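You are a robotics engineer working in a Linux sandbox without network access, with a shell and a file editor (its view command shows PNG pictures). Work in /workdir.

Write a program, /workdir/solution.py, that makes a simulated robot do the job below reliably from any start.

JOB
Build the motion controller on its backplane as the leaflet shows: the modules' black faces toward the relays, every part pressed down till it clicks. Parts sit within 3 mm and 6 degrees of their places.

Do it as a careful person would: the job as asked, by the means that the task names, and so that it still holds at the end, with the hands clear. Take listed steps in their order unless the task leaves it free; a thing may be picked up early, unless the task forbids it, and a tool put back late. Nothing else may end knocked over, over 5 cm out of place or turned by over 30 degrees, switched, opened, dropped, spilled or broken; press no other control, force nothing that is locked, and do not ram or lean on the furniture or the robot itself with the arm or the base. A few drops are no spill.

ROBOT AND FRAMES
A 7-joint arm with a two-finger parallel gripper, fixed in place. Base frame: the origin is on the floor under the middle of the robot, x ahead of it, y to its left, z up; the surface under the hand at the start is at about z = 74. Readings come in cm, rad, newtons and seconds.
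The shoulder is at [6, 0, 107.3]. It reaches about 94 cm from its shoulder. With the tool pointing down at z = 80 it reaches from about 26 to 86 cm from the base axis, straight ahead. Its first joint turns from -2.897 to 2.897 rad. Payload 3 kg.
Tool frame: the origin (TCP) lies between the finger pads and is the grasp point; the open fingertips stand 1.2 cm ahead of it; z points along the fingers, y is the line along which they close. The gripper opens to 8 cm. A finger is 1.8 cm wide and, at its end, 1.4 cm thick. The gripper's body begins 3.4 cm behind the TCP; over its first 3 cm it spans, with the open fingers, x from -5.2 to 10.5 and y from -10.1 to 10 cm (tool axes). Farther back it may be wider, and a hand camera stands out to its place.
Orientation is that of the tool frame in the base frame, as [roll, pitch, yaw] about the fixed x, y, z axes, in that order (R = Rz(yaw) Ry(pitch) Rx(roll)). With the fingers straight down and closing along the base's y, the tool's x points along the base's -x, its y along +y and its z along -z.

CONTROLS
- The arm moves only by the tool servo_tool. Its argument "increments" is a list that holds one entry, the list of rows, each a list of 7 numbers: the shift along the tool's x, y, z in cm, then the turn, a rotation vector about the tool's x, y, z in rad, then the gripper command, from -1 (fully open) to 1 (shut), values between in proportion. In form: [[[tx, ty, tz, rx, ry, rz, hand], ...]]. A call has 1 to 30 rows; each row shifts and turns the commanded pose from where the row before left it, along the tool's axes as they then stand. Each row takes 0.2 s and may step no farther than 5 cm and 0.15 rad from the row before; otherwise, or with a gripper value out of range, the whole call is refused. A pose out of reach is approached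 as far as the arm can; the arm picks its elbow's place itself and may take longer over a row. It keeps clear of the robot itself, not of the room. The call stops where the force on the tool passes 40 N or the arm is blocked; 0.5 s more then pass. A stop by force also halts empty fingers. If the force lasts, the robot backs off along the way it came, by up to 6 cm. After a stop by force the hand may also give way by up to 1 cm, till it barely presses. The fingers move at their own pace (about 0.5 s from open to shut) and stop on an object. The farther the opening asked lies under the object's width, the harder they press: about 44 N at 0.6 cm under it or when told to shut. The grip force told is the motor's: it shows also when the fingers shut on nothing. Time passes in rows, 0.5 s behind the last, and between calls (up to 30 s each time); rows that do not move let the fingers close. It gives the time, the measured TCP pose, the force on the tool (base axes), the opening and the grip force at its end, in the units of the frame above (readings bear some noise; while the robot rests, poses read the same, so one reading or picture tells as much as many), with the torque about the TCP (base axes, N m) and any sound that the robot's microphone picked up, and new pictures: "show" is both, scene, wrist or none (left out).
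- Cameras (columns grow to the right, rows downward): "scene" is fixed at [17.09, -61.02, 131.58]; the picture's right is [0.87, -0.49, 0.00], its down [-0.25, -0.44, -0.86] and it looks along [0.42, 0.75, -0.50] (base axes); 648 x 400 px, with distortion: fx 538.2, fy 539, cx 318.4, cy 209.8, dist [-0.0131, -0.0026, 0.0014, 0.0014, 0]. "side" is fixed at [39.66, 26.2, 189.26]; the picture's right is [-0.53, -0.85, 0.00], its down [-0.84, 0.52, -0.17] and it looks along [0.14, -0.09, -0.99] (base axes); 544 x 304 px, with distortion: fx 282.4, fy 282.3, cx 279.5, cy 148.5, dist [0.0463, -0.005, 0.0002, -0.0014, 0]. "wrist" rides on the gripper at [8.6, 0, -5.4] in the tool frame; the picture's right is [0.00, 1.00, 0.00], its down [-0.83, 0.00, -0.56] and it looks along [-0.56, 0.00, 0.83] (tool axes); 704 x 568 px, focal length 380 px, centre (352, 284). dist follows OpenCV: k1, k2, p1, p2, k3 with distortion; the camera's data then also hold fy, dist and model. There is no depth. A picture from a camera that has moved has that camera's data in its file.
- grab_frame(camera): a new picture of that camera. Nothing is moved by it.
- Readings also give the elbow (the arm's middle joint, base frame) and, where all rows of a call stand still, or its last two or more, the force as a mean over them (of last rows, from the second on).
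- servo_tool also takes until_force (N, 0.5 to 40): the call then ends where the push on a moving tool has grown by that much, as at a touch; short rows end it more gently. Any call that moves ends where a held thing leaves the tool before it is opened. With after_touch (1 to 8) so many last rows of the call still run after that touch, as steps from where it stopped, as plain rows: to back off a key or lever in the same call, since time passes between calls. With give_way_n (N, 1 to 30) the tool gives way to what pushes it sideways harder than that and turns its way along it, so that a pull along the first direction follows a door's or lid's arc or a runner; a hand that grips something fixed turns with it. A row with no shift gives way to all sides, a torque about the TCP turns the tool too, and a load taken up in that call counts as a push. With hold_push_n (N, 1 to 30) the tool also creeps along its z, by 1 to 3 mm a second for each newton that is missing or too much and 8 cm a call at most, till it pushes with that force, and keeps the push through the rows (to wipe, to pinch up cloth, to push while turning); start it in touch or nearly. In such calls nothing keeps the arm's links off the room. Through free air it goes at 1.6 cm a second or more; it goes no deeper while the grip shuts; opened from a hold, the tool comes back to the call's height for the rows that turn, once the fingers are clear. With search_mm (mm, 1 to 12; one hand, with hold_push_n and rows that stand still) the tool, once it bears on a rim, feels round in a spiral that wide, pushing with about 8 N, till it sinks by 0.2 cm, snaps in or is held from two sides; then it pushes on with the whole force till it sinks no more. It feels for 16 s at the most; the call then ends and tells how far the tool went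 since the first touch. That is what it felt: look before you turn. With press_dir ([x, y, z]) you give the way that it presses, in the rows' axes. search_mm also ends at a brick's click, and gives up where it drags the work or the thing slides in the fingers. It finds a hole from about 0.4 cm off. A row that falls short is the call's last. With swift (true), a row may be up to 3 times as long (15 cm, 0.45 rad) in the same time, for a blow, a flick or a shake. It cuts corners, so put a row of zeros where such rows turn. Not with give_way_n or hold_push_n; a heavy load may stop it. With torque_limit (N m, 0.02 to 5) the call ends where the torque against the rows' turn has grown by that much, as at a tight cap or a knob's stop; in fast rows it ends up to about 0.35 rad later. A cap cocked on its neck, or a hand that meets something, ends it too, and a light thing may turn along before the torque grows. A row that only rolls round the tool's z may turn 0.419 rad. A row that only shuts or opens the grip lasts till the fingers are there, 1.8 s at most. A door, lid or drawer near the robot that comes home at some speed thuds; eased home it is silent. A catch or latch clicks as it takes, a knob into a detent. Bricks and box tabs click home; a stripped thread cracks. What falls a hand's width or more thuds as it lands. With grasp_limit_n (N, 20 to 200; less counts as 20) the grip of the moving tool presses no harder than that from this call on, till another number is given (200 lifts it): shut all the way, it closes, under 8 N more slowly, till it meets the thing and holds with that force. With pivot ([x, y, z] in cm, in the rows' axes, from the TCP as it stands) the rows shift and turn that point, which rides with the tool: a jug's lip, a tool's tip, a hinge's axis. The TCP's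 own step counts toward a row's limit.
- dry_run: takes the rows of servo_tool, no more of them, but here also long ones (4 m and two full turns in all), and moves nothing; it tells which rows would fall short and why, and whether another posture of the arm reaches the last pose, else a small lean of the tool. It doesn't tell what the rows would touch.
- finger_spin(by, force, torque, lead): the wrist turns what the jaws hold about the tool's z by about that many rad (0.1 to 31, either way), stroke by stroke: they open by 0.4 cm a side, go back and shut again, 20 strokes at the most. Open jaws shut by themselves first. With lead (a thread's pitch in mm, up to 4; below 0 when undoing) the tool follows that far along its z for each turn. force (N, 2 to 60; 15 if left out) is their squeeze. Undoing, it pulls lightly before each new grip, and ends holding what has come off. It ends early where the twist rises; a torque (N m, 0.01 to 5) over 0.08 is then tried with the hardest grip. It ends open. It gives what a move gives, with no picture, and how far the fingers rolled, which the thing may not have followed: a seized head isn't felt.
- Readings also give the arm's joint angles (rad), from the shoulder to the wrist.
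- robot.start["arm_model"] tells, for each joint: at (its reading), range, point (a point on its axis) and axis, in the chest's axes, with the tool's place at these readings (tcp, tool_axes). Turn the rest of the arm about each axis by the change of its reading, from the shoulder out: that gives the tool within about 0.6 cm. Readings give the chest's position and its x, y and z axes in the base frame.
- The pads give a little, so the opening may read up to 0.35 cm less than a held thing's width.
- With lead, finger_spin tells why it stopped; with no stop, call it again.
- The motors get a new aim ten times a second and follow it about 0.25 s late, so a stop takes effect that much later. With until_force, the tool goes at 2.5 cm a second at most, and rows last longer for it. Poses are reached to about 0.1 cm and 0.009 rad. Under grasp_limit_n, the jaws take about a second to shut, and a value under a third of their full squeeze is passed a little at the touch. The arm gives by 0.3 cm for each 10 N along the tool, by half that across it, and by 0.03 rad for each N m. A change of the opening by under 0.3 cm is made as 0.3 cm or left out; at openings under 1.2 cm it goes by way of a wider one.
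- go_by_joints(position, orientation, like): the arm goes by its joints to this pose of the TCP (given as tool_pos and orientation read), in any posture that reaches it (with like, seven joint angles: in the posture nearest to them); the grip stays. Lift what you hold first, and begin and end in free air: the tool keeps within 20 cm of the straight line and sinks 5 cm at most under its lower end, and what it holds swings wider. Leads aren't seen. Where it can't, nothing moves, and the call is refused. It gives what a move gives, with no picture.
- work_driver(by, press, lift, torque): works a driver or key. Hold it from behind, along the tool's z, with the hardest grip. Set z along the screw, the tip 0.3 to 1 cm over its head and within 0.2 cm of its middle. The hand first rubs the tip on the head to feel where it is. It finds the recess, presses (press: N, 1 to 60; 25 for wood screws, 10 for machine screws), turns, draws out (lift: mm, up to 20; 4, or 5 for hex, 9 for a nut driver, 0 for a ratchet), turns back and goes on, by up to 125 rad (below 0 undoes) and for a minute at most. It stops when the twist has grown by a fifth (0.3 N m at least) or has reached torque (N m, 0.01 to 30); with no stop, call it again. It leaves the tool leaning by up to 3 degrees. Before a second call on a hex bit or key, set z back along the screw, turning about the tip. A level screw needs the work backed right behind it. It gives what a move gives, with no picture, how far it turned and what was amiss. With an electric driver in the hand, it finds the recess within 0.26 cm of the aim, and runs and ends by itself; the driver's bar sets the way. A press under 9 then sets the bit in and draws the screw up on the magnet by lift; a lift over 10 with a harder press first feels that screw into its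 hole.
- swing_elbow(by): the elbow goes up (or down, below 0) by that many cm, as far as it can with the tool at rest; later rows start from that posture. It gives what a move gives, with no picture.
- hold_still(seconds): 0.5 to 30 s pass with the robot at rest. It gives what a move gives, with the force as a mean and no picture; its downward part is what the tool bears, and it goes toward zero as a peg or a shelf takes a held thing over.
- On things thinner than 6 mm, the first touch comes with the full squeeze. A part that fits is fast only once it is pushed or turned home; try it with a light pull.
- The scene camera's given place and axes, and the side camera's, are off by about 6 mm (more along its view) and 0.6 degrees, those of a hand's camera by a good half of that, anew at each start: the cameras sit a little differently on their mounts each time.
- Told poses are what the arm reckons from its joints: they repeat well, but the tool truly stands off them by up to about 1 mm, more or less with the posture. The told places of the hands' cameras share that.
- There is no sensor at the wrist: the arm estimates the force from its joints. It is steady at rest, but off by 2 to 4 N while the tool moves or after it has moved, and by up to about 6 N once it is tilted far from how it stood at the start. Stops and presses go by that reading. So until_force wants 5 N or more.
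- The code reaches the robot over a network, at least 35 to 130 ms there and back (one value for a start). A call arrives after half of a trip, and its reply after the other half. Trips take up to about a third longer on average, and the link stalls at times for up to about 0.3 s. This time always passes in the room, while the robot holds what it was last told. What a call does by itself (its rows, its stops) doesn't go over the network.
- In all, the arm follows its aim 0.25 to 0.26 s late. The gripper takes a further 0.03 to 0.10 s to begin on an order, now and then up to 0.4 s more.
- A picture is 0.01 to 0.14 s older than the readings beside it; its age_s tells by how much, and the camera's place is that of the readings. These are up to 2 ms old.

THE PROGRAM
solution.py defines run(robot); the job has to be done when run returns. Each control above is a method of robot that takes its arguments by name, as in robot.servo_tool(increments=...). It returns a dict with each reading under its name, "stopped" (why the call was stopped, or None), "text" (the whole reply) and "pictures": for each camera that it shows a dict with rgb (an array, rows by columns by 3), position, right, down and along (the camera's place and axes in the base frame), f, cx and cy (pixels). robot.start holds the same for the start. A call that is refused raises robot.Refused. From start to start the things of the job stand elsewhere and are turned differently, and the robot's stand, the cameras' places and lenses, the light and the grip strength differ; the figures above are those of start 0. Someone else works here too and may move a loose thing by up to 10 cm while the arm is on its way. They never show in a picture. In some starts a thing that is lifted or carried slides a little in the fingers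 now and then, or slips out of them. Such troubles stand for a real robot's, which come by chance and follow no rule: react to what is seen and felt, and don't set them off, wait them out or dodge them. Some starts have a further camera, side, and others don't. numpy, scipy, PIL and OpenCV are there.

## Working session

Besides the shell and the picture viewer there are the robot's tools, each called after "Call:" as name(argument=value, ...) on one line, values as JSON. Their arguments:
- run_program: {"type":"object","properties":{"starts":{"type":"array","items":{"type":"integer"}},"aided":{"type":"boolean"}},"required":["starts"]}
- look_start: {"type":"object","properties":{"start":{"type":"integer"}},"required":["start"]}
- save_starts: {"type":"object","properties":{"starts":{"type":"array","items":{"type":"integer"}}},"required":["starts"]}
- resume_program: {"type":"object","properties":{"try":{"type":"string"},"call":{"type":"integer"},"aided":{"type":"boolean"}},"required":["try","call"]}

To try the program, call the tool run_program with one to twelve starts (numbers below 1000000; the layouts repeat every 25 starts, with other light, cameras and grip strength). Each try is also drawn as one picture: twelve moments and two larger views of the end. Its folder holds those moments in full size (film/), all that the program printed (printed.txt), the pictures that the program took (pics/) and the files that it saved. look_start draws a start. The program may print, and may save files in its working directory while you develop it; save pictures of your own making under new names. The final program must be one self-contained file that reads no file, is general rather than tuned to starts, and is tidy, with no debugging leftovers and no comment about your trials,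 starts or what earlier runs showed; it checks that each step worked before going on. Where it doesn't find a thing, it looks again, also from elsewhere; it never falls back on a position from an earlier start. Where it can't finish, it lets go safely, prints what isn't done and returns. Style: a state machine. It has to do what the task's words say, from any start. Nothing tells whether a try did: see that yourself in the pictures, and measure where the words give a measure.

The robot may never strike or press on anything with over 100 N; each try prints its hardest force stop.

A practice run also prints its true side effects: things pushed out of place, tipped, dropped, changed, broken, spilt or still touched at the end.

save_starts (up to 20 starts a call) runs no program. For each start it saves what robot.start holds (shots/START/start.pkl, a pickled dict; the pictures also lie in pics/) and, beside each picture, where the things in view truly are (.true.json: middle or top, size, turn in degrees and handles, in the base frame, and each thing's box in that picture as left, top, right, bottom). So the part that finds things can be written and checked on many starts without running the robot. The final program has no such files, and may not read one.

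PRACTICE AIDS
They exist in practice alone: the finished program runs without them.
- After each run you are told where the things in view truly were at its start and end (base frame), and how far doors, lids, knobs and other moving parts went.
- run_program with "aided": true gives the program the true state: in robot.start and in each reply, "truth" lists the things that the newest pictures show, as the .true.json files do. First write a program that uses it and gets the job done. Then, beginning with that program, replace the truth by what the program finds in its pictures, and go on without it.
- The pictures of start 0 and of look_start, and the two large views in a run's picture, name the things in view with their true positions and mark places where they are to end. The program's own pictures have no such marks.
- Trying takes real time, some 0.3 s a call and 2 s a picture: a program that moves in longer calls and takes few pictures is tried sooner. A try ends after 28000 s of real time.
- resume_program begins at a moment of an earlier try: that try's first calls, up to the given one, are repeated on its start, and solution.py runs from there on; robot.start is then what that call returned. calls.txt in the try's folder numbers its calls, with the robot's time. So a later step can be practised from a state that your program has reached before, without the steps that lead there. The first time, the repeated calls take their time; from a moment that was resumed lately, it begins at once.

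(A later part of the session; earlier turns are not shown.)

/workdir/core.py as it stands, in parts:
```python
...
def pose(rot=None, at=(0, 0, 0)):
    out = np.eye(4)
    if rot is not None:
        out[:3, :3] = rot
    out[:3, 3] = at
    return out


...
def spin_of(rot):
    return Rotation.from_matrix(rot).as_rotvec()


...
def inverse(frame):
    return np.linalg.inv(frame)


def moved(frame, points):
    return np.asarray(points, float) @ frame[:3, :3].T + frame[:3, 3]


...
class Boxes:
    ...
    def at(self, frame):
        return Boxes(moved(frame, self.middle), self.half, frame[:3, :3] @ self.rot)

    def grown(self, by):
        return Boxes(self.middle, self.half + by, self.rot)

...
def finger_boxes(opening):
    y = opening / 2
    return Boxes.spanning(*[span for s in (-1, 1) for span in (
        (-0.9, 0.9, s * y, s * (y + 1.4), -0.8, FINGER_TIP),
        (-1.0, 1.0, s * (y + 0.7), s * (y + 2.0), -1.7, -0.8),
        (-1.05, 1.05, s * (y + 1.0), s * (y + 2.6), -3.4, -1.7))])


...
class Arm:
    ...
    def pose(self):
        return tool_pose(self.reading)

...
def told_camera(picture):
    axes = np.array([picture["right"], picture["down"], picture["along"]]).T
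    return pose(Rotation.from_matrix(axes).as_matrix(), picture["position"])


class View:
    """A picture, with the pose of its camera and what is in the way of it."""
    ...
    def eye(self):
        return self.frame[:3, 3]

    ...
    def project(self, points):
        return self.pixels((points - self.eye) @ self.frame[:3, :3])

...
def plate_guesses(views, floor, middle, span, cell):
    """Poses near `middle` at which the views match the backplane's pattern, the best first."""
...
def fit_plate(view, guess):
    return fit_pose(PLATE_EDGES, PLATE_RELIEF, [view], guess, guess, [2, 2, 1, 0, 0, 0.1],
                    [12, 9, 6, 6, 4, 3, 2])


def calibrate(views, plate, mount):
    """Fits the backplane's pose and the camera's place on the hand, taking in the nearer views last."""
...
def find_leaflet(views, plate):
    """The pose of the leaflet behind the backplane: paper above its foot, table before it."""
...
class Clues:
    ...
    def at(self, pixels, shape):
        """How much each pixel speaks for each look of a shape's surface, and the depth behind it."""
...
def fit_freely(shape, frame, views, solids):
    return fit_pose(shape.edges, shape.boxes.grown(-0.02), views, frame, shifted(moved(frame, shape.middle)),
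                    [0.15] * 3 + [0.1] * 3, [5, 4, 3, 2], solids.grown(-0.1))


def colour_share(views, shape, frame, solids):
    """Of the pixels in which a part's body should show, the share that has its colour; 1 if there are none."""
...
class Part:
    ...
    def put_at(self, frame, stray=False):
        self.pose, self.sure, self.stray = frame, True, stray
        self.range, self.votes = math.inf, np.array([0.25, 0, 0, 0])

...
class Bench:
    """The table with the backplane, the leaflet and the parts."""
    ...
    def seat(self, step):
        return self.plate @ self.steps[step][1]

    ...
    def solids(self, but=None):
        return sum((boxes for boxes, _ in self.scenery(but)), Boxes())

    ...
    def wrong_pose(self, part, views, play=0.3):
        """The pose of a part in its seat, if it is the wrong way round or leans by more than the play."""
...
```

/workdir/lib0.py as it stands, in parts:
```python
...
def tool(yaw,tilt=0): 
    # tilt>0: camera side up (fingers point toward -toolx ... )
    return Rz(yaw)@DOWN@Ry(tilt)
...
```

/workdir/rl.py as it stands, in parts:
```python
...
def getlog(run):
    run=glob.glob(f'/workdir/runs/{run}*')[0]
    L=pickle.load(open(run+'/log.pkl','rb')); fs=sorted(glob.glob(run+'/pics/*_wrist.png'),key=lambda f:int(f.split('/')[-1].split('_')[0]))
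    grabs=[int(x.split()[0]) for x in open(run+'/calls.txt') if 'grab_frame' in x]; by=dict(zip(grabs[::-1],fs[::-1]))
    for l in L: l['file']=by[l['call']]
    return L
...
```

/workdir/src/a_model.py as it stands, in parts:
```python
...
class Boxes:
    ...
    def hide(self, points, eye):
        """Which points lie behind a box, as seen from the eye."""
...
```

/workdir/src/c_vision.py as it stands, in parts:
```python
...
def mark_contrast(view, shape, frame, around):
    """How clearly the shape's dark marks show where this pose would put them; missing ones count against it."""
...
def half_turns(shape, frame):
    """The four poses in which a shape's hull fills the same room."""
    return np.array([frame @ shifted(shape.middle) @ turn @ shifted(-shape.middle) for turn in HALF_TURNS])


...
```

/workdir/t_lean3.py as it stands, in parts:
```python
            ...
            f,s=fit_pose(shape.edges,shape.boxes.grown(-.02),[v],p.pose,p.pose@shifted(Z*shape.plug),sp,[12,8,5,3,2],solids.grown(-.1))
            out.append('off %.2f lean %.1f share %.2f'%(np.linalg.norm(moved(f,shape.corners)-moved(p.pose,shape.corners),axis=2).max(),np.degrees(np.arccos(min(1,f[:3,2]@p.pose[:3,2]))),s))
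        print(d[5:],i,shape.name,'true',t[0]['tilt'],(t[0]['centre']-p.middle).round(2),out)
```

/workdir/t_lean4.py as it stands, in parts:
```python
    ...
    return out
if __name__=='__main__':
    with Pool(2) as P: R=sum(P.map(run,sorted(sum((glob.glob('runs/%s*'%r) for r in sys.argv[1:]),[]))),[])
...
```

```bash
cd /workdir && sed -n 1,330p src/c_vision.py
```

```text
# ---------------------------------------------------------------------------- seeing

HUES = {BLUE: 130, PURPLE: 52, RED: -7, ORANGE: -57, YELLOW: -81, GREEN: -145}


def tints(rgb):
    """Red and blue against green, and brightness, all as logarithms."""
    logs = np.log(cv2.GaussianBlur(rgb.astype(np.float32), (0, 0), 0.8) + 6)
    return logs[..., 0] - logs[..., 1], logs[..., 2] - logs[..., 1], logs.max(2)


def table_tint(rgb):
    """The tints of the table's blue-green top, or None if the picture shows too little of it."""
    red, blue, light = tints(rgb)
    top = (red < -0.12) & (red > -0.7) & (np.abs(blue) < 0.2)
    return [float(np.median(c[top])) for c in (red, blue, light)] if top.mean() > 0.03 else None


def colour_labels(rgb, tint):
    """A label for each pixel; the table's top is the measure for colour cast and brightness."""
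    red, blue, light = tints(rgb)
    red, blue = red - tint[0], blue - tint[1]
    table = (red < 0.12) & (red > -0.2) & (np.abs(blue) < 0.11)
    small = [cv2.GaussianBlur(cv2.resize(c.astype(np.float32), None, fx=0.125, fy=0.125,
                                         interpolation=cv2.INTER_AREA), (0, 0), 3)
             for c in (table * light, table)]
    light = light - cv2.resize((small[0] + 1e-3 * tint[2]) / (small[1] + 1e-3), rgb.shape[1::-1])
    red = red - 0.25
    hue, strength = np.arctan2(blue, red), np.hypot(red, blue)
    nearest = np.argmax([np.cos(hue - angle * DEG) for angle in HUES.values()], axis=0)
    labels = np.array(list(HUES), np.uint8)[nearest]
    pale = strength < 0.27
    labels[pale] = np.where(light > 0.22, WHITE, GREY)[pale]
    labels[(pale & (light < -0.6)) | ((strength < 0.45) & (light < -0.9))] = BLACK
    labels[table & (light > -0.9)] = TABLE
    return labels


def told_camera(picture):
    axes = np.array([picture["right"], picture["down"], picture["along"]]).T
    return pose(Rotation.from_matrix(axes).as_matrix(), picture["position"])


class View:
    """A picture, with the pose of its camera and what is in the way of it."""

    def __init__(self, picture, frame, tint=None, tool=None, fingers=Boxes()):
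        self.frame, self.tool, self.fingers = frame, tool, fingers
        self.focal = np.array([picture["f"], picture.get("fy", picture["f"])])
        self.centre = np.array([picture["cx"], picture["cy"]]) - 0.5
        rgb = np.asarray(picture["rgb"])
        if "dist" in picture:
            lens = np.array([[self.focal[0], 0, self.centre[0]], [0, self.focal[1], self.centre[1]],
                             [0, 0, 1]])
            rgb = cv2.undistort(rgb, lens, np.array(picture["dist"], float))
        self.size = np.array(rgb.shape[1::-1])
        self.tint = tint or table_tint(rgb) or [-0.25, 0.0, 4.8]
        self.tones = cv2.GaussianBlur(np.sqrt(rgb.astype(np.float32) / 255), (0, 0), 0.7)
        self.labels = colour_labels(rgb, self.tint)
        self.labels[self.cover(fingers)] = UNSEEN

    @property
    def eye(self):
        return self.frame[:3, 3]

    def pixels(self, local):
        """Where points, given in the camera's frame, show."""
        depth = local[..., 2:]
        return np.where(depth > 0.5, local[..., :2] / np.maximum(depth, 0.5) * self.focal + self.centre, -1e4)

    def project(self, points):
        return self.pixels((points - self.eye) @ self.frame[:3, :3])

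    def rays(self, pixels):
        flat = (pixels - self.centre) / self.focal
        return np.column_stack([flat, np.ones(len(flat))]) @ self.frame[:3, :3].T

    def inside(self, pixels, border=0):
        return ((pixels >= border) & (pixels <= self.size - 1 - border)).all(-1)

    def labels_at(self, pixels):
        u, v = np.moveaxis(np.clip(np.rint(pixels), 0, self.size - 1).astype(int), -1, 0)
        return np.where(self.inside(pixels), self.labels[v, u], UNSEEN)

    def tones_at(self, pixels):
        return cv2.remap(self.tones, pixels.astype(np.float32), None, cv2.INTER_CUBIC)

    def cover(self, boxes):
        """The pixels that the boxes cover."""
        mask = np.zeros(self.size[::-1], np.uint8)
        for corners in (boxes.corners() - self.eye) @ self.frame[:3, :3]:
            ahead, behind = corners[corners[:, 2] > 1], corners[corners[:, 2] <= 1]
            cuts = [a + (b - a) * (a[2] - 1) / (a[2] - b[2]) for a in ahead for b in behind]
            if len(ahead):
                points = np.rint(self.pixels(np.array([*ahead, *cuts]))).astype(np.int32)
                cv2.fillConvexPoly(mask, cv2.convexHull(points), 1)
        return mask > 0

    def nearest_edges(self, points, ways, reach):
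        """For edge points in the camera's frame: the picture's edge across each, if there is one."""
        at = self.pixels(points)
        along = self.pixels(points + 0.05 * ways) - at
        along /= np.linalg.norm(along, axis=1, keepdims=True) + 1e-9
        normals = along[:, ::-1] * [-1, 1]
        steps = np.arange(-reach - 1, reach + 1.01, 0.5)
        line = at[:, None] + normals[:, None] * steps[:, None]
        profile = sum(self.tones_at(line + side * along[:, None]) for side in (-1.5, 0, 1.5)) / 3
        slope, steps = np.linalg.norm(profile[:, 2:] - profile[:, :-2], axis=2), steps[1:-1]
        peaks = (slope[:, 1:-1] >= slope[:, :-2]) & (slope[:, 1:-1] >= slope[:, 2:]) & (slope[:, 1:-1] > 0.01)
        merit = peaks * np.minimum(slope[:, 1:-1], 0.015 * reach + 0.02) * np.exp(-(steps[1:-1] / reach) ** 2)
        best = merit.argmax(1) + 1
        a, b, c = (slope[np.arange(len(best)), best + i] for i in (-1, 0, 1))
        offsets = steps[best] + 0.25 * (a - c) / np.minimum(a - 2 * b + c, -1e-6)
        return at + normals * offsets[:, None], normals, peaks.any(1)


def nudged(change):
    return pose(spin(change[3:]), change[:3])


def fit_edges(edges, solid, views, poses_of, spread, reaches, around=Boxes()):
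    """Adjusts numbers till a thing's edges lie on the edges in the pictures.

    poses_of(numbers) gives the thing's pose in each view's camera frame, and spread says how
    far each number may be off.  Returns the numbers and the share of the edges that was found.
    """
    numbers, spread = np.zeros(len(spread)), np.array(spread, float)
    share = 0.0
    for reach in reaches:
        sights, expected, found = [], 0, 0
        for index, (view, local) in enumerate(zip(views, poses_of(numbers))):
            points = moved(local, edges.points)
            shown = (view.inside(view.pixels(points), 6) & ~solid.hide(edges.points, inverse(local)[:3, 3])
                     & ~(around + view.fingers).hide(moved(view.frame, points), view.eye))
            if shown.any():
                goals, normals, ok = view.nearest_edges(points[shown], edges.ways[shown] @ local[:3, :3].T, reach)
                sights.append((index, edges.points[shown][ok], goals[ok], normals[ok]))
                expected += shown.sum()
                found += ok.sum()
        if found < 12:
            return numbers, 0.0

        def misses(trial):
            poses = poses_of(trial)
            return np.concatenate([((views[i].pixels(moved(poses[i], points)) - goals) * normals).sum(1)
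                                   for i, points, goals, normals in sights])

        miss = misses(numbers)
        slope = np.array([(misses(numbers + step) - miss) / 1e-4 for step in 1e-4 * np.eye(len(spread))])
        for width in (reach / 2, reach / 3, reach / 4):
            weighted = slope / (1 + (miss / width) ** 2)
            step = -np.linalg.solve(weighted @ slope.T + np.diag(spread ** -2), weighted @ miss + numbers / spread ** 2)
            numbers, miss = numbers + step, miss + step @ slope
        share = float((np.abs(miss) < 1.2).sum() / expected)
    return numbers, share


def fit_pose(edges, solid, views, frame, about, spread, reaches, around=Boxes()):
    """Fits a pose by shifts along, and turns about, the axes of the frame `about`."""
    cameras = [inverse(view.frame) @ about for view in views]
    rest = inverse(about) @ frame
    change, share = fit_edges(edges, solid, views, lambda c: [camera @ nudged(c) @ rest for camera in cameras],
                              np.maximum(spread, 1e-6), reaches, around)
    return about @ nudged(change) @ rest, share


# ---------------------------------------------------------------------------- finding the fixtures

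def plate_pattern(x, y):
    """What the backplane and the table round it look like from above, as weights per label."""
    plate = (np.abs(x) < 14.2) & (np.abs(y) < 8.0)
    rim = ~plate & (np.abs(x) < 17.5) & (np.abs(y) < 11.3)
    rails = (np.abs(x) < 13) & ((np.abs(y - BAY_Y) < 3.5) | (np.abs(y - SOCKET_Y) < 2.0))
    contacts = np.any([(np.abs(x - at) < width / 2 - 0.5) & (np.abs(y - BAY_Y) < 1.8)
                       for *_, width, at in BAYS], axis=0)
    return {(TABLE,): 1.5 * rim - plate, (BLACK,): 1.0 * (rails & ~contacts) - rim,
            (GREY, WHITE): 0.7 * plate - 0.5 * rails - 0.5 * rim,
            (YELLOW, ORANGE): 4.0 * contacts - 0.5 * (plate & ~contacts)}


def plate_guesses(views, floor, middle, span, cell):
    """Poses near `middle` at which the views match the backplane's pattern, the best first."""
    steps = np.arange(-span - 21, span + 21, cell)
    ground = np.stack([*np.meshgrid(middle[0] + steps, middle[1] + steps, indexing="ij"),
                       np.full((len(steps),) * 2, floor + RAIL_TOP)], -1)
    seen = np.array([view.labels_at(view.project(ground)) for view in views])
    shown = np.maximum((seen != UNSEEN).sum(0), 1)
    near = np.arange(-round(20 / cell), round(20 / cell) + 1) * cell
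    x, y = np.meshgrid(near, near, indexing="ij")
    maps = {kinds: (np.isin(seen, kinds).sum(0) / shown).astype(np.float32) for kinds in plate_pattern(x, y)}
    guesses = []
    for yaw in np.arange(0, 360, 5) * DEG:
        pattern = plate_pattern(x * math.cos(yaw) + y * math.sin(yaw), y * math.cos(yaw) - x * math.sin(yaw))
        match = sum(cv2.matchTemplate(maps[kinds], weights.astype(np.float32), cv2.TM_CCORR)
                    for kinds, weights in pattern.items())
        i, j = np.array(np.unravel_index(match.argmax(), match.shape)) + len(near) // 2
        guesses.append((match.max() * cell ** 2, pose(spin(Z * yaw), [*ground[i, j, :2], floor])))
    return sorted(guesses, key=lambda guess: -guess[0])


def fit_plate(view, guess):
    return fit_pose(PLATE_EDGES, PLATE_RELIEF, [view], guess, guess, [2, 2, 1, 0, 0, 0.1],
                    [12, 9, 6, 6, 4, 3, 2])


def calibrate(views, plate, mount):
    """Fits the backplane's pose and the camera's place on the hand, taking in the nearer views last."""
    views = sorted(views, key=lambda view: -np.linalg.norm(view.eye - plate[:3, 3]))
    share = 0.0
    for count in (*range(min(5, len(views)), len(views) + 1, 2), len(views)):
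        def poses_of(change):
            return [inverse(view.tool @ mount @ nudged(change[6:])) @ plate @ nudged(change[:6])
                    for view in views[:count]]

        change, share = fit_edges(PLATE_EDGES, PLATE_RELIEF, views[:count], poses_of,
                                  [1, 1, 1, 1e-6, 1e-6, 0.05] + [0.2] * 3 + [0.007] * 3, [12, 8, 5, 3, 2])
        plate, mount = plate @ nudged(change[:6]), mount @ nudged(change[6:])
    return plate, mount, share


def find_leaflet(views, plate):
    """The pose of the leaflet behind the backplane: paper above its foot, table before it."""
    across, up = np.linspace(-20.5, 20.5, 15), spin(X * -LEAFLET_LEAN) @ Z
    paper = np.array([x * X + h * up for x in across for h in (0.6, 2.0, 5.0)])
    table = np.vstack([patch(across, [-0.7, -2.0], 0), patch([-24, -22.2, 22.2, 24], [0.5, 1.5, 2.5], 0)])
    best, merit = np.array([0.0, 22.0, 0.0]), 0.0
    for scale, count in ((1.5, 9), (0.5, 4)):
        steps = np.arange(-count, count + 1) * scale
        trials = best + patch(steps, steps, steps * 1.5 * DEG)
        frames = plate @ np.array([pose(spin(Z * yaw), [x, y, 0]) for x, y, yaw in trials])
        scores, counts = 0.0, 1.0
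        for points, sign in ((paper, -1), (table, 1)):
            points = points @ frames[:, :3, :3].transpose(0, 2, 1) + frames[:, None, :3, 3]
            for view in views:
                labels = view.labels_at(view.project(points))
                scores += sign * (2 * (labels == TABLE).sum(1) - (labels != UNSEEN).sum(1))
                counts += (labels != UNSEEN).sum(1)
        scores = scores / (counts + 30)
        best, merit = trials[scores.argmax()], scores.max()
    return plate @ pose(spin(Z * best[2]), [*best[:2], 0]), merit


# ---------------------------------------------------------------------------- finding the parts

def label_gains(marked):
    """How much a pixel of the second label speaks for a surface of the first."""
    gains = np.zeros((SHEEN + 1, UNSEEN + 1), np.float32)
    colours = np.arange(BLACK, UNSEEN)
    gains[np.ix_(colours, colours)] = -0.1
    gains[colours, TABLE] = -1.0
    gains[colours, BLACK] = 0.6 if marked else -0.2
    gains[colours, GREY] = 0.15
    gains[colours, colours] = 1.0
    for surface, pixel, gain in ((WHITE, GREY, 0.85), (GREY, WHITE, 0.8), (GREY, BLACK, 0.7), (GREY, TABLE, -0.6),
                                 (BLACK, GREY, 0.25), (YELLOW, ORANGE, 0.6), (ORANGE, YELLOW, 0.4),
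                                 (ORANGE, RED, 0.5), (RED, ORANGE, 0.4)):
        gains[surface, pixel] = gain
    gains[METAL, [TABLE, GREY, WHITE]] = -0.7, 1.0, 1.0
    gains[GLARE, [TABLE, BLACK, GREY]] = -1.0, 1.0, 0.9
    gains[SHEEN, [TABLE, BLACK, GREY]] = -0.2, 1.0, 0.5
    return gains


GAINS = {marked: label_gains(marked) for marked in (False, True)}
HALF_TURNS = [np.eye(4)] + [turned(axis, math.pi) for axis in (X, Y, Z)]


def own_labels(shape):
    """The labels by which a shape is first noticed."""
    return (WHITE, GREY, BLACK) if shape.colour in (WHITE, GREY, BLACK) else (shape.colour,)


def surfaces(shape, frames, eye, rays):
    """The look of what each ray meets with the shape in each frame, and its distance: [frame, ray].

    Upright faces mirror the table if they are of metal, and a little if they are black;
    black ones glare where they face the camera.
    """
    rot = frames[:, :3, :3].astype(np.float32)
    start = (eye - frames[:, :3, 3]).astype(np.float32)[:, None] @ rot
    pace = 1 / ((rays / np.linalg.norm(rays, axis=1, keepdims=True)).astype(np.float32) @ rot + 1e-9)
    looks = np.full(pace.shape[:2], TABLE)
    depth = np.full(pace.shape[:2], np.inf, np.float32)
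    for middle, half, colour in zip(shape.boxes.middle, shape.boxes.half, shape.colours):
        if colour == UNSEEN:
            continue
        mid, wide = (middle.astype(np.float32) - start) * pace, half.astype(np.float32) * np.abs(pace)
        a, b = mid - wide, mid + wide
        enter = np.maximum(np.maximum(a[..., 0], a[..., 1]), a[..., 2])
        met = (np.minimum(np.minimum(b[..., 0], b[..., 1]), b[..., 2]) > enter) & (enter < depth)
        frame, ray = np.nonzero(met)
        look, depth[met] = np.full(len(ray), colour), enter[met]
        if colour in (METAL, BLACK):
            face = a[met].argmax(1)
            look[np.abs(rot[frame, 2, face]) < 0.7] = TABLE if colour == METAL else SHEEN
            look[(colour == BLACK) & (np.abs(pace[frame, ray, face]) < 1.04)] = GLARE
        looks[met] = look
    return looks, depth


class Window:
    """The pixels of a view round a place, against which poses of a shape are compared."""

    def __init__(self, view, shape, middle, masked):
        self.view, self.shape, self.middle = view, shape, middle
        radius = 0.62 * np.linalg.norm(shape.size) + 0.3
        around = view.project(middle + radius * np.vstack([view.frame[:3, :2].T, -view.frame[:3, :2].T]))
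        pixels = patch(*np.linspace(around.min(0), around.max(0), 36).T, 0)[:, :2]
        self.rays, self.labels = view.rays(pixels), view.labels_at(pixels)
        u, v = np.clip(np.rint(pixels), 0, view.size - 1).astype(int).T
        self.labels[masked[v, u]] = UNSEEN
        own = np.isin(self.labels, [*own_labels(shape), *shape.colours, BLACK]) & (self.labels != UNSEEN)
        _, pieces = cv2.connectedComponents(own.reshape(36, 36).astype(np.uint8))
        self.own = own & np.isin(pieces, pieces[14:22, 14:22]).ravel()

    def centred(self, frames):
        """The frames, slid over the table till the shape's outline is centred on its pixels."""
        met = (surfaces(self.shape, frames, self.view.eye, self.rays)[0] != TABLE) & (self.labels != UNSEEN)
        ground = self.rays * (self.middle[2] - self.view.eye[2]) / np.minimum(self.rays[:, 2:], -0.05)
        frames = frames.copy()
        if self.own.any():
            centres = met @ ground / np.maximum(met.sum(1), 1)[:, None]
            frames[:, :2, 3] += (ground[self.own].mean(0) - centres)[:, :2]
        return frames

    def compare(self, frames):
        """For each frame: how well it agrees (1 at best), and how much of the shape is in sight."""
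        colours = surfaces(self.shape, frames, self.view.eye, self.rays)[0]
```

```bash
cd /workdir && export OMP_NUM_THREADS=1 OPENBLAS_NUM_THREADS=1 && cat vw.py | head -20; cat > t_final.py <<'E'
"""replays the last check of a clean run from its pictures: t_final.py RUNGLOB"""
import sys,glob,json,pickle,os
from core import *
np.set_printoptions(precision=2,suppress=True,linewidth=170)
def load(f):
    p=json.load(open(f[:-4]+'.json')); p['rgb']=cv2.imread(f)[...,::-1].copy(); return p
M0=pose(np.array([[0,1,0],[-math.cos(.597),0,-math.sin(.597)],[-math.sin(.597),0,math.cos(.597)]]).T,[8.6,0,-5.4])
def mk(f,mount,tint):
    p=load(f); T=told_camera(p)@inverse(M0); v=View(p,T@mount,tint,T,finger_boxes(8).grown(.25).at(T)); v.rgb=p['rgb']; return v
def setup(d):
    fs=sorted(glob.glob(d+'/pics/*_wrist.png'),key=lambda f:int(f.split('/')[-1].split('_')[0]))
    c='/tmp/cal_'+os.path.basename(d)+'.pkl'
    if not os.path.exists(c):
        v0=mk(fs[1],M0,None); vs=[v0]+[mk(f,M0,v0.tint) for f in fs[2:12]]
        mid=v0.eye+v0.frame[:3,2]*(74-v0.eye[2])/v0.frame[2,2]
        plate,_=fit_plate(v0,plate_guesses([v0],74,mid,12,.4)[0][1])
        plate,mount,share=calibrate(vs,plate,M0)
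        for v in vs: v.frame=v.tool@mount
        pickle.dump((plate,mount,v0.tint,find_leaflet(vs,plate)[0],share),open(c,'wb'))
    plate,mount,tint,leaf,share=pickle.load(open(c,'rb'))
    b=Bench(74); b.plate,b.leaflet=plate,leaf
    for i,p in enumerate(b.parts): p.put_at(b.seat(i)); p.seated=True
    b.built=17
    return b,[mk(f,mount,tint) for f in fs[-4:]],share
if __name__=='__main__':
  for d in sorted(glob.glob('/workdir/runs/'+sys.argv[1])):
    if len(glob.glob(d+'/pics/*_wrist.png'))<30: continue
    b,views,share=setup(d); print(os.path.basename(d),'share %.2f'%share)
    for part in b.parts:
        s=b.solids(part); f,e=fit_freely(part.shape,part.pose,views,s); off=np.linalg.norm(moved(f,part.shape.middle)-part.middle)
        cs=colour_share(views,part.shape,part.pose,s); w=b.wrong_pose(part,views,0); wo=np.linalg.norm(moved(w,part.shape.corners)-moved(part.pose,part.shape.corners),axis=2).max()
        if len(sys.argv)>2 or cs<.6 or off>.3 or wo>.15: print('   %-18s colour %.2f edges %.2f off %.2f wrong %.2f'%(part.shape.name,cs,e,off,wo), np.degrees(spin_of(part.pose[:3,:3].T@w[:3,:3])))
E
./py t_final.py 044_start196 all; grep -n -A22 "^def colour_share" src/c_vision.py;  grep -n -A12 "^def right_way_round\|^def fit_freely" src/c_vision.py
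```

```text
from PIL import Image, ImageDraw
import glob, json, numpy as np
def mont(fs,name='view/a.png',k=1.0,cols=2,rot=0,crop=None,label=True):
    ims=[(Image.open(f) if isinstance(f,str) else Image.fromarray(f)).convert('RGB') for f in fs]
    if crop: ims=[im.crop(crop) for im in ims]
    ims=[im.rotate(rot) for im in ims]
    w,h=int(max(i.width for i in ims)*k),int(max(i.height for i in ims)*k)
    M=Image.new('RGB',(w*cols,h*((len(ims)+cols-1)//cols)))
    for i,im in enumerate(ims):
        im=im.resize((int(im.width*k),int(im.height*k)),Image.LANCZOS)
        if label and isinstance(fs[i],str): ImageDraw.Draw(im).text((3,3),fs[i].split('/')[-1],fill='red')
        M.paste(im,((i%cols)*w,(i//cols)*h))
    M.save(name)
def load(f):
    c=json.load(open(f[:-4]+'.json')); c={k:(np.array(v) if isinstance(v,list) else v) for k,v in c.items()}
    c['rgb']=np.array(Image.open(f).convert('RGB')); return c
def proj(c,P):
    d=np.atleast_2d(P)-c['position']; z=d@c['along']
    return np.c_[c['cx']+c['f']*(d@c['right'])/z, c['cy']+c.get('fy',c['f'])*(d@c['down'])/z]
044_start196 share 0.93
   supply module      colour 0.96 edges 0.86 off 0.08 wrong 0.09 [-0.15  0.52  0.57]
   processor module   colour 1.00 edges 0.80 off 0.04 wrong 0.07 [0.18 0.09 0.92]
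   input module       colour 0.92 edges 0.83 off 0.04 wrong 0.10 [ 0.37 -0.04  1.48]
   output module      colour 0.95 edges 0.85 off 0.09 wrong 0.12 [ 0.37 -0.19  1.51]
   safety module      colour 0.97 edges 0.82 off 0.09 wrong 0.09 [ 0.39 -0.09  1.04]
   axis module        colour 0.90 edges 0.81 off 0.11 wrong 0.07 [ 0.28 -0.02  0.77]
   blue terminal block colour 0.87 edges 0.77 off 0.05 wrong 0.07 [ 1.39 -1.03 -0.32]
   memory block       colour 1.00 edges 0.77 off 0.07 wrong 0.05 [ 1.26 -0.22 -0.34]
   white terminal block colour 1.00 edges 0.86 off 0.08 wrong 0.06 [ 1.1  -0.46  0.07]
   red terminal block colour 0.96 edges 0.84 off 0.09 wrong 0.03 [ 0.57 -0.01  0.07]
   yellow terminal block colour 0.97 edges 0.79 off 0.08 wrong 0.05 [ 0.53 -0.23  0.69]
   green terminal block colour 0.94 edges 0.76 off 0.09 wrong 0.06 [ 0.77 -0.49  0.45]
   relay              colour 0.79 edges 0.76 off 0.10 wrong 0.29 [-1.15 -4.26  0.34]
   relay              colour 0.72 edges 0.68 off 0.02 wrong 0.08 [-1.03 -0.13  0.49]
   relay              colour 0.75 edges 0.70 off 0.02 wrong 0.06 [-0.3  -0.22  1.05]
   fuse carrier       colour 0.81 edges 0.75 off 0.12 wrong 0.06 [ 1.2  -0.5   0.34]
   fuse carrier       colour 0.79 edges 0.71 off 0.12 wrong 0.09 [ 1.74 -0.93  0.37]
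671:def colour_share(views, shape, frame, solids):
672-    """Of the pixels in which a part's body should show, the share that has its colour; 1 if there are none."""
673-    middle, half = shape.body_middle, shape.body_size / 2
674-    inner = np.linspace(-0.8, 0.8, 5)
675-    points = moved(frame, middle + half * patch(inner, inner, np.linspace(0.2, 0.9, 4)))
676-    labels = np.concatenate([view.labels_at(view.project(points[~solids.grown(-0.05).hide(points, view.eye)]))
677-                             for view in views])
678-    labels = labels[labels != UNSEEN]
679-    return likeness(True)[SHEEN if shape.colour == BLACK else shape.colour][labels].mean() if len(labels) else 1.0
659:def right_way_round(shape, frame, views, solids, trust):
660-    """The half turn of a keyed shape's pose that its marks speak for; the given one has a head start."""
661-    turns = half_turns(shape, frame)
662-    marks = [sum(mark_contrast(view, shape, turn, solids.grown(-0.1)) for view in views) for turn in turns]
663-    return turns[np.argmax(np.add(marks, [trust, 0, 0, 0])) if shape.keyed else 0]
664-
665-
666:def fit_freely(shape, frame, views, solids):
667-    return fit_pose(shape.edges, shape.boxes.grown(-0.02), views, frame, shifted(moved(frame, shape.middle)),
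668-                    [0.15] * 3 + [0.1] * 3, [5, 4, 3, 2], solids.grown(-0.1))
669-
670-
671-def colour_share(views, shape, frame, solids):
672-    """Of the pixels in which a part's body should show, the share that has its colour; 1 if there are none."""
673-    middle, half = shape.body_middle, shape.body_size / 2
674-    inner = np.linspace(-0.8, 0.8, 5)
675-    points = moved(frame, middle + half * patch(inner, inner, np.linspace(0.2, 0.9, 4)))
676-    labels = np.concatenate([view.labels_at(view.project(points[~solids.grown(-0.05).hide(points, view.eye)]))
677-                             for view in views])
678-    labels = labels[labels != UNSEEN]
```

```bash
cd /workdir && export OMP_NUM_THREADS=1 OPENBLAS_NUM_THREADS=1 && grep -n -A26 "^def mark_contrast" src/c_vision.py; cat > /tmp/f2.py <<'E'
from t_final import *
for d in sorted(glob.glob('/workdir/runs/044*')):
    b,views,share=setup(d); out=[]
    for part in b.parts:
        if not part.shape.keyed: continue
        s=b.solids(part).grown(-.1)
        m=np.array([[mark_contrast(v,part.shape,t,s) for v in views] for t in half_turns(part.shape,part.pose)])
        t=m.sum(1); out.append('%5.2f'%(t[0]-t[1:].max()))
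        if d.endswith('196') and 'safety' in part.shape.name: print(m)
    print(d[-3:],*out)
E
./py /tmp/f2.py; time ./py t_final.py '044*'
```

```text
361:def mark_contrast(view, shape, frame, around):
362-    """How clearly the shape's dark marks show where this pose would put them; missing ones count against it."""
363-    total = 0.0
364-    for dark, plain, normal, least in shape.marks:
365-        way = view.eye - moved(frame, dark.mean(0))
366-        facing = way @ frame[:3, :3] @ normal / np.linalg.norm(way)
367-        points = moved(frame, np.vstack([dark, plain]))
368-        pixels = view.project(points)
369-        shown = view.inside(pixels) & ~(around + view.fingers).hide(points, view.eye)
370-        if facing > 0.15 and shown.mean() > 0.6:
371-            light = np.where(shown, np.log(np.abs(view.tones_at(pixels[None])[0]).max(1) + 0.03), np.nan)
372-            if shown[:len(dark)].any() and shown[len(dark):].any():
373-                contrast = np.nanmean(light[len(dark):]) - np.nanmean(light[:len(dark)])
374-                total += np.clip(contrast - least, -0.2, 0.2) * min(facing, 0.5) * 30 / np.linalg.norm(way)
375-    return total
376-
377-
378-def half_turns(shape, frame):
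379-    """The four poses in which a shape's hull fills the same room."""
380-    return np.array([frame @ shifted(shape.middle) @ turn @ shifted(-shape.middle) for turn in HALF_TURNS])
381-
382-
383-def match_resting(view, shape, pixel, floor, masked):
384-    """The resting pose that best explains the pixels round a blob's middle."""
385-    ray = view.rays(pixel[None])[0]
386-    boxy = len(shape.boxes) == 1
387-    results = []
188  0.45  0.51  0.41  0.41  0.55  0.54
189  0.52  0.58  0.33  0.35  0.47  0.52
190  0.61  0.54  0.59  0.47  0.47  0.56
191  0.56  0.58  0.59  0.47  0.47  0.57
192  0.59  0.55  0.34  0.35  0.47  0.55
193  0.56  0.51  0.59  0.48  0.47  0.59
194  0.55  0.51  0.59  0.39  0.47  0.59
195  0.40  0.53  0.48  0.41  0.53  0.62
[[ 0.1   0.13  0.12  0.13]
 [-0.    0.   -0.    0.  ]
 [-0.1  -0.06 -0.    0.  ]
 [-0.   -0.1  -0.19 -0.13]]
196  0.32  0.43  0.46  0.34  0.50  0.52
197  0.52  0.47  0.34  0.35  0.47  0.58
198  0.56  0.56  0.59  0.47  0.48  0.55
199  0.53  0.56  0.33  0.35  0.48  0.56
044_start188 share 0.98
044_start189 share 0.98
   fuse carrier       colour 0.75 edges 0.85 off 0.05 wrong 0.25 [ 0.13 -6.7   0.54]
044_start190 share 0.92
044_start191 share 0.98
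   relay              colour 0.57 edges 0.88 off 0.05 wrong 0.06 [ 0.12  0.59 -0.29]
044_start192 share 0.94
044_start193 share 0.94
044_start194 share 0.98
   fuse carrier       colour 0.77 edges 0.93 off 0.09 wrong 0.21 [ 0.38 -5.48  0.03]
044_start195 share 0.98
044_start196 share 0.93
   relay              colour 0.79 edges 0.76 off 0.10 wrong 0.29 [-1.15 -4.26  0.34]
044_start197 share 0.97
044_start198 share 0.98
044_start199 share 0.97
   fuse carrier       colour 0.75 edges 0.80 off 0.04 wrong 0.22 [-0.21 -6.26  0.08]
real	1m20.209s
user	1m19.334s
sys	0m0.385s
```

View /workdir/view/a.png

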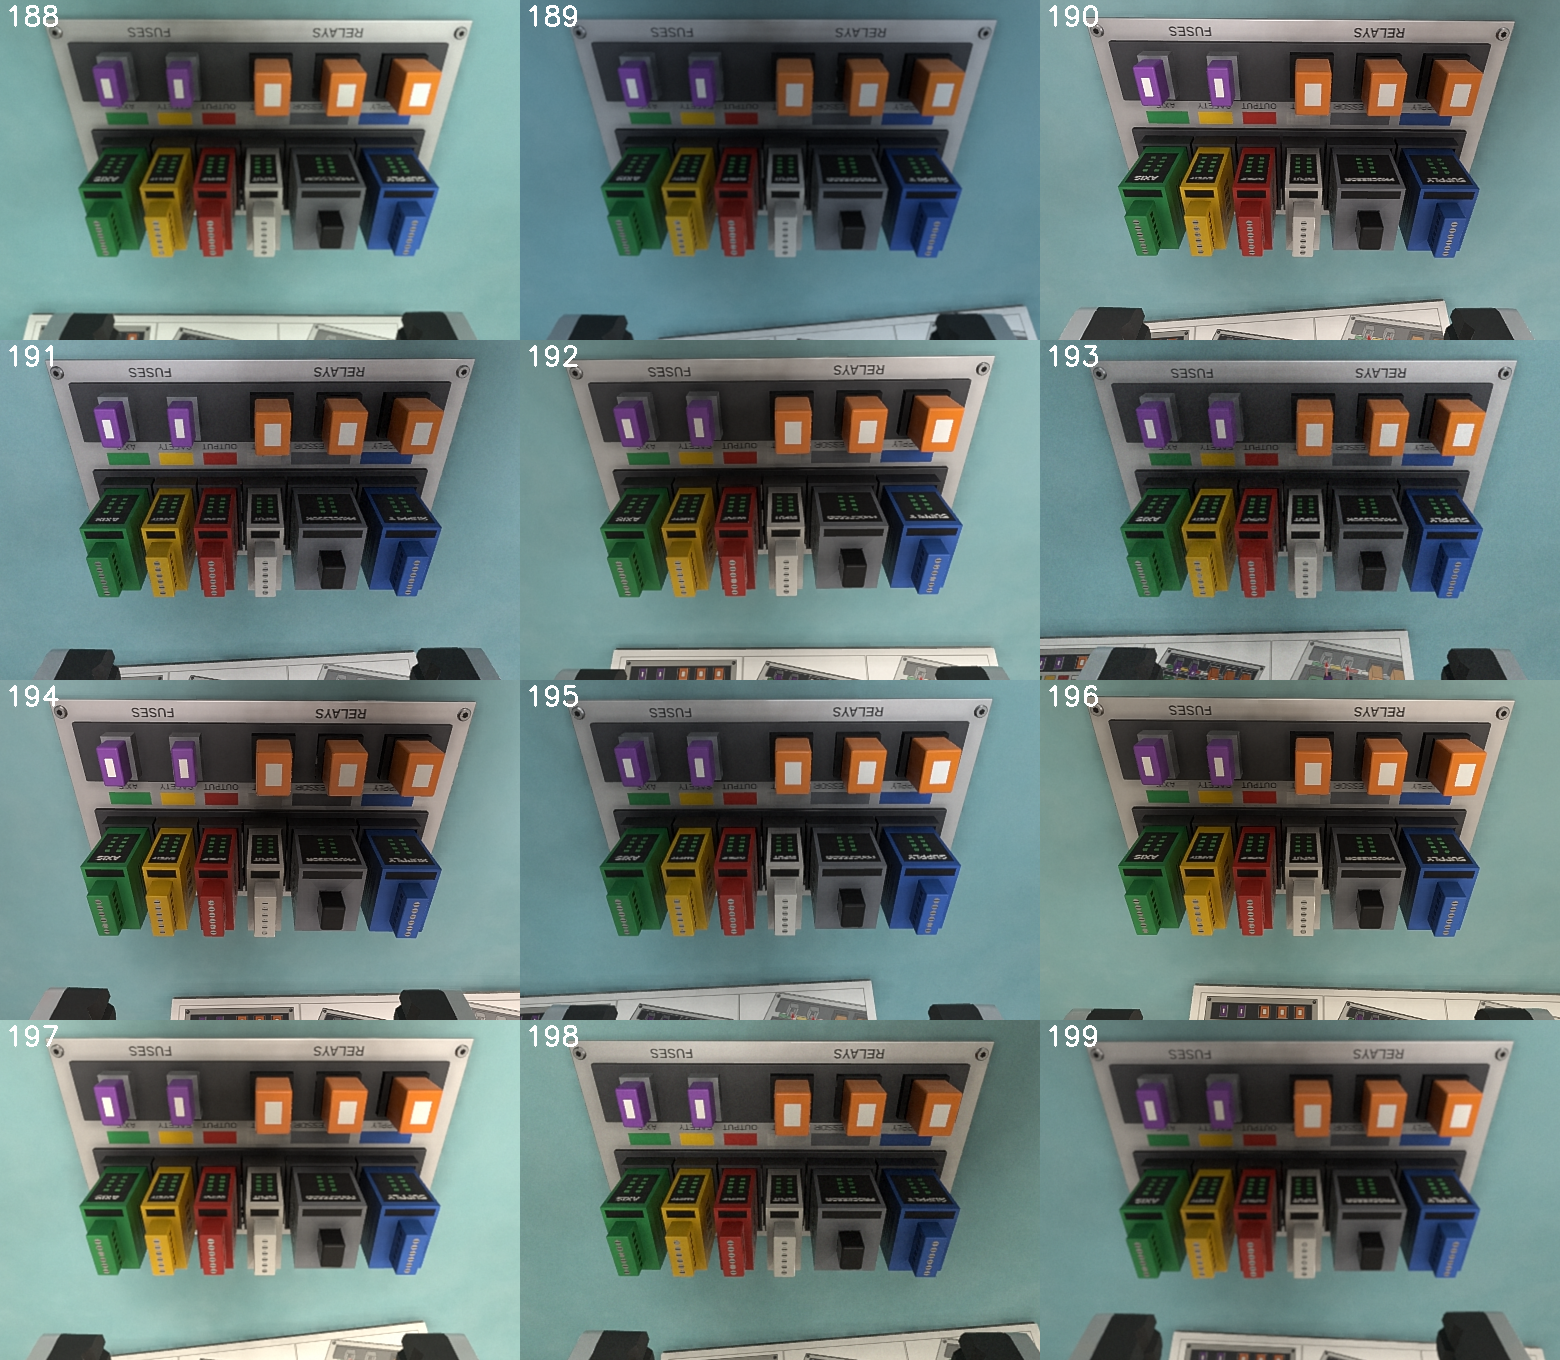

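```bash
cd /workdir && export OMP_NUM_THREADS=1 OPENBLAS_NUM_THREADS=1 && cat > /tmp/f3.py <<'E'
from t_final import *
rows=[]
for n in sys.argv[1:]:
    b,views,share=setup('/workdir/runs/044_start'+n)
    best=None
    for i,part in list(enumerate(b.parts))[15:]:
        w=b.wrong_pose(part,views,0); a=np.degrees(spin_of(part.pose[:3,:3].T@w[:3,:3])); print(n,i,a,part.middle,moved(w,part.shape.middle))
        if best is None or np.linalg.norm(a)>best[0]: best=np.linalg.norm(a),part,w
    _,part,w=best; row=[]
    for v in views:
        c=np.rint(v.project(part.middle)).astype(int); R=32;K=6
        im=np.pad(v.rgb,((R,R),(R,R),(0,0)))[c[1]:c[1]+2*R,c[0]:c[0]+2*R]; im=cv2.resize(im,None,fx=K,fy=K,interpolation=cv2.INTER_CUBIC)[...,::-1].copy()
        for F,col in ((part.pose,(0,255,0)),(w,(0,0,255))):
            pts=part.shape.edges.points; pts=pts[~part.shape.boxes.grown(-.02).hide(pts,moved(inverse(F),v.eye))]
            for p in (v.project(moved(F,pts))-c+R+.5)*K: cv2.circle(im,tuple(np.rint(p).astype(int)),1,col,-1)
        row.append(im)
    rows.append(np.hstack(row))
cv2.imwrite('/workdir/view/b.png',np.vstack(rows))
E
./py /tmp/f3.py 189 194 199; grep -n -i -B1 -A8 "fuse" src/a_model.py | sed -n 1,80p
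```

```text
189 15 [ 0.   -1.75 -0.05] [50.58 -3.29 76.3 ] [50.58 -3.28 76.29]
189 16 [ 0.13 -6.7   0.54] [50.58 -7.89 76.3 ] [50.58 -7.85 76.29]
194 15 [ 0.38 -5.48  0.03] [59.34 26.65 76.33] [59.31 26.68 76.33]
194 16 [-0.03 -1.75  0.56] [62.59 23.39 76.33] [62.59 23.41 76.33]
199 15 [-0.24 -0.32 -0.26] [55.6   1.66 76.27] [55.6   1.66 76.27]
199 16 [-0.21 -6.26  0.08] [55.6  -2.94 76.27] [55.6  -2.91 76.27]
230-                        (block(2.12, 2.72, 1.1, 4.1), ORANGE)], 0.7, 0)
231:FUSE = Shape("fuse carrier", [(block(1.0, 2.2, 0, 1.2), BLACK),
232-                              (block(1.4, 2.6, 1.2, 3.1), PURPLE)], 1.2, 0)
233-
234-# The backplane's frame: origin on the table under its middle, x along the row of bays,
235-# y from the relays toward the modules.  A module's black face is its -y face.
236-BAYS = [("supply", "blue", BLUE, 3.8, -9.8), ("processor", None, GREY, 4.4, -4.7),
237-        ("input", "white", WHITE, 2.4, -0.3), ("output", "red", RED, 2.4, 3.1),
238-        ("safety", "yellow", YELLOW, 2.4, 6.5), ("axis", "green", GREEN, 3.0, 10.2)]
239:RELAY_X, FUSE_X = (-10.0, -5.4, -0.8), (5.2, 9.8)
240-BAY_Y, SOCKET_Y = 3.2, -4.8
241:PLATE_TOP, RAIL_TOP, BAY_FLOOR, BAY_RIM, RELAY_RIM, FUSE_RIM = 0.3, 0.7, 0.8, 2.1, 1.6, 2.0
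242-MODULE_TOP = BAY_FLOOR + 6.7
243-
244-
245-def leaflet_steps():
246-    """The seats in the leaflet's order, each as (shape, pose on the backplane)."""
247-    rims = [(module(name, width, colour), x, BAY_Y, BAY_RIM) for name, _, colour, width, x in BAYS]
248-    rims += [(terminal_block(word, colour) if word else MEMORY, x, BAY_Y, MODULE_TOP)
249-             for _, word, colour, _, x in BAYS]
250-    rims += [(RELAY, x, SOCKET_Y, RELAY_RIM) for x in RELAY_X]
251:    rims += [(FUSE, x, SOCKET_Y, FUSE_RIM) for x in FUSE_X]
252-    return [(shape, shifted([x, y, rim - shape.plug])) for shape, x, y, rim in rims]
253-
254-
255-PLATE_BOXES = Boxes.spanning(block(28.9, 16.5, 0, PLATE_TOP + 0.2),
256-                             block(26.2, 7.2, 0, BAY_RIM, (0, BAY_Y)),
257:                             block(26.2, 4.2, 0, FUSE_RIM, (0, SOCKET_Y)))
258-PLATE_RELIEF = Boxes.spanning(
259-    block(26.1, 7.1, 0, RAIL_TOP - 0.1, (0, BAY_Y)), block(26.1, 4.1, 0, RAIL_TOP - 0.1, (0, SOCKET_Y)),
260-    *[block(0.5, 6.4, 0, BAY_RIM, (x + s * (width / 2 + 0.27), BAY_Y))
261-      for *_, width, x in BAYS for s in (-1, 1)],
262-    *[block(25.3, 0.5, 0, BAY_RIM, (-0.3, BAY_Y + s * 2.97)) for s in (-1, 1)],
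263-    *[block(2.9, 2.9, 0, RELAY_RIM - 0.1, (x, SOCKET_Y)) for x in RELAY_X],
264:    *[block(1.95, 2.95, 0, FUSE_RIM - 0.1, (x, SOCKET_Y)) for x in FUSE_X])
265-PLATE_SHEET = Boxes.spanning(block(28.9, 16.5, 0, PLATE_TOP - 0.1),
266-                             *[block(0.8, 0.8, 0, 0.65, (i * 13.55, j * 7.35)) for i in (-1, 1) for j in (-1, 1)])
267-PLATE_LOOKS = ([(PLATE_SHEET, WHITE), (PLATE_RELIEF, GLARE)]
268-               + [(Boxes.spanning(block(width - 1.1, 3.5, 0, BAY_FLOOR, (x, BAY_Y))), YELLOW) for *_, width, x in BAYS]
269-               + [(Boxes.spanning(block(width + 0.2, 1.0, 0, PLATE_TOP, (x, -1.19))), colour)
270-                  for _, _, colour, width, x in BAYS])
271-PLATE_EDGES = Edges(
272-    outline(28.9, 16.5, PLATE_TOP - 0.04)
--
275-    + [line for *_, width, x in BAYS for line in outline(width + 0.18, 0.98, PLATE_TOP, (x, -1.19))]
276:    + [line for x in FUSE_X for line in outline(2.04, 3.04, FUSE_RIM, (x, SOCKET_Y + 0.01))], 0.45)
277-TABLE_SPAN = (-70.0, 70.0, -42.0, 52.0)
278-TABLE_SLAB = Boxes.spanning((*TABLE_SPAN, -1, 0))
279-LEAFLET_WIDTH, LEAFLET_HEIGHT, LEAFLET_LEAN = 42.3, 30.2, 30 * DEG
280-LEAFLET_SHEET = Boxes.spanning(block(LEAFLET_WIDTH, 0.3, 0, LEAFLET_HEIGHT, (0, 0.15))).at(
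281-    turned(X, -LEAFLET_LEAN))
282-LEAFLET_BOXES = LEAFLET_SHEET + Boxes.spanning(block(LEAFLET_WIDTH, 18.0, 0, 0.4, (0, 9.0)),
283-                                               block(LEAFLET_WIDTH, 10.0, 0, 13.0, (0, 13.0)))
```

View /workdir/view/b.png

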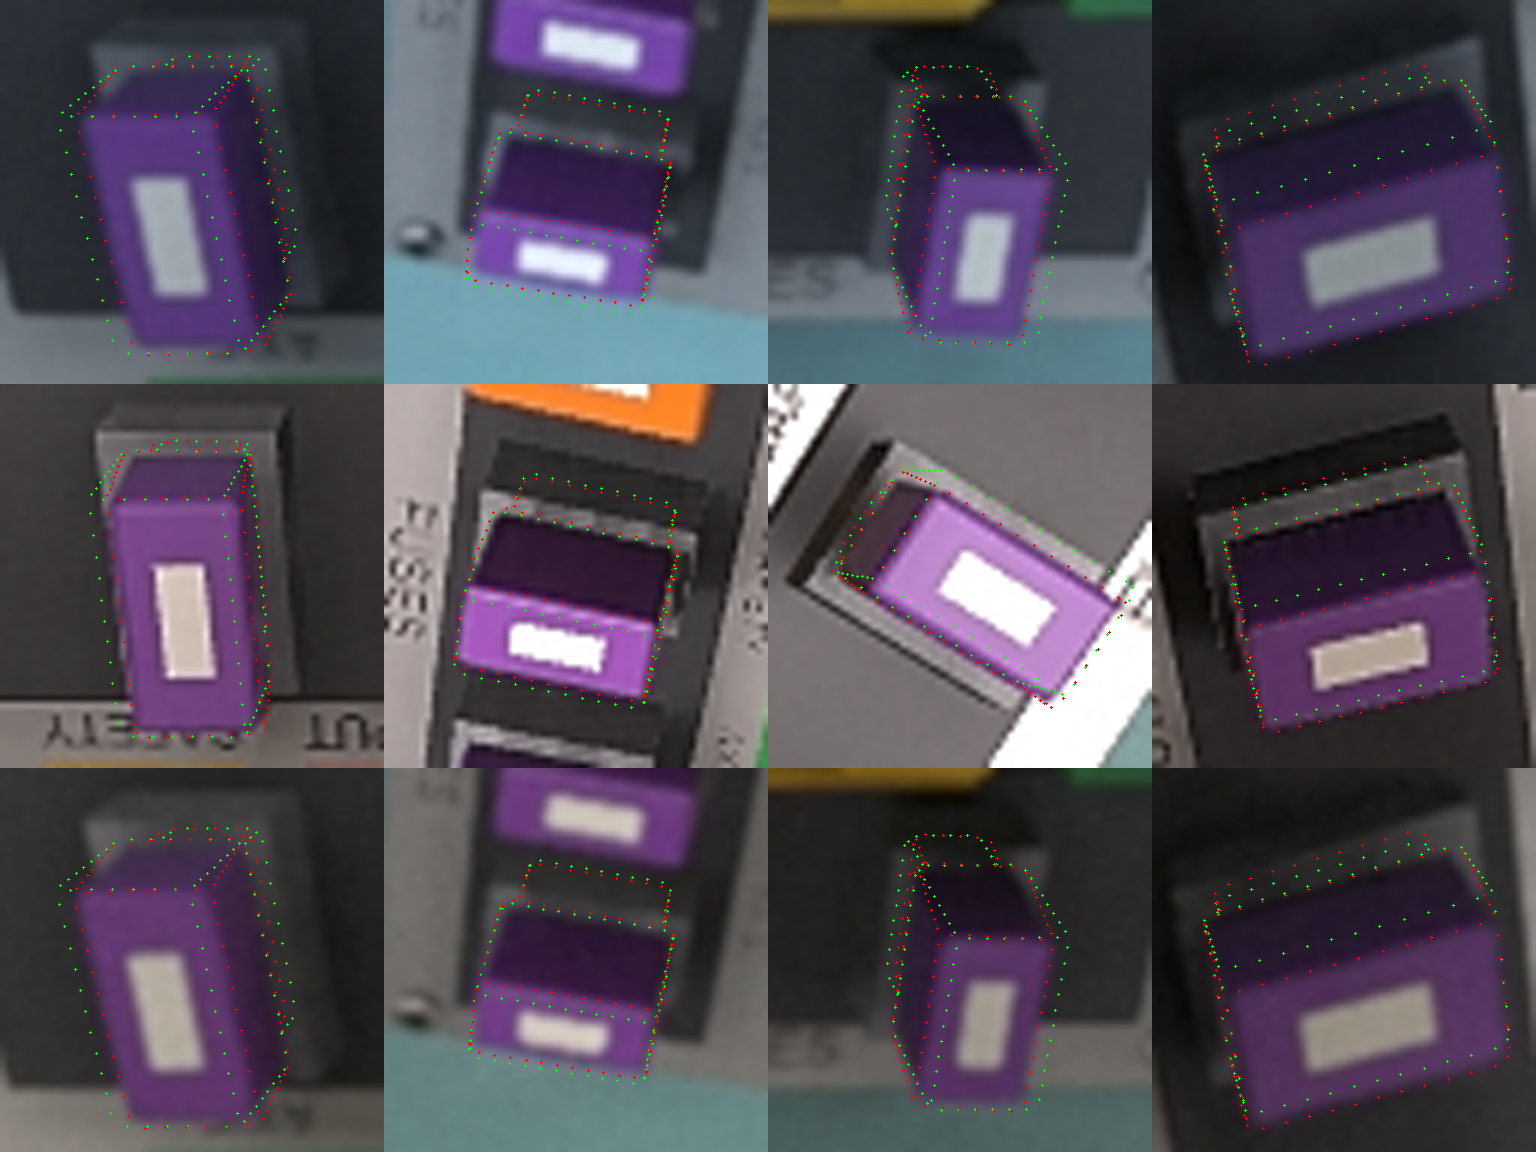

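```bash
cd /workdir && cat > solution.py <<'E'
def run(robot):
    for r in (robot.start, robot.grab_frame(camera="wrist")):
        for t in r.get("truth") or []:
            if "fuse" in t["name"] or "relay" in t["name"]:
                print({k: v for k, v in t.items() if k not in ("box", "handles")})
E
tail -2 runs/044_start189/calls.txt; tail -1 runs/044_start196/calls.txt
```

```text
1052 2153.8 s servo_tool
1053 2153.8 s grab_frame
814 1676.0 s grab_frame
```

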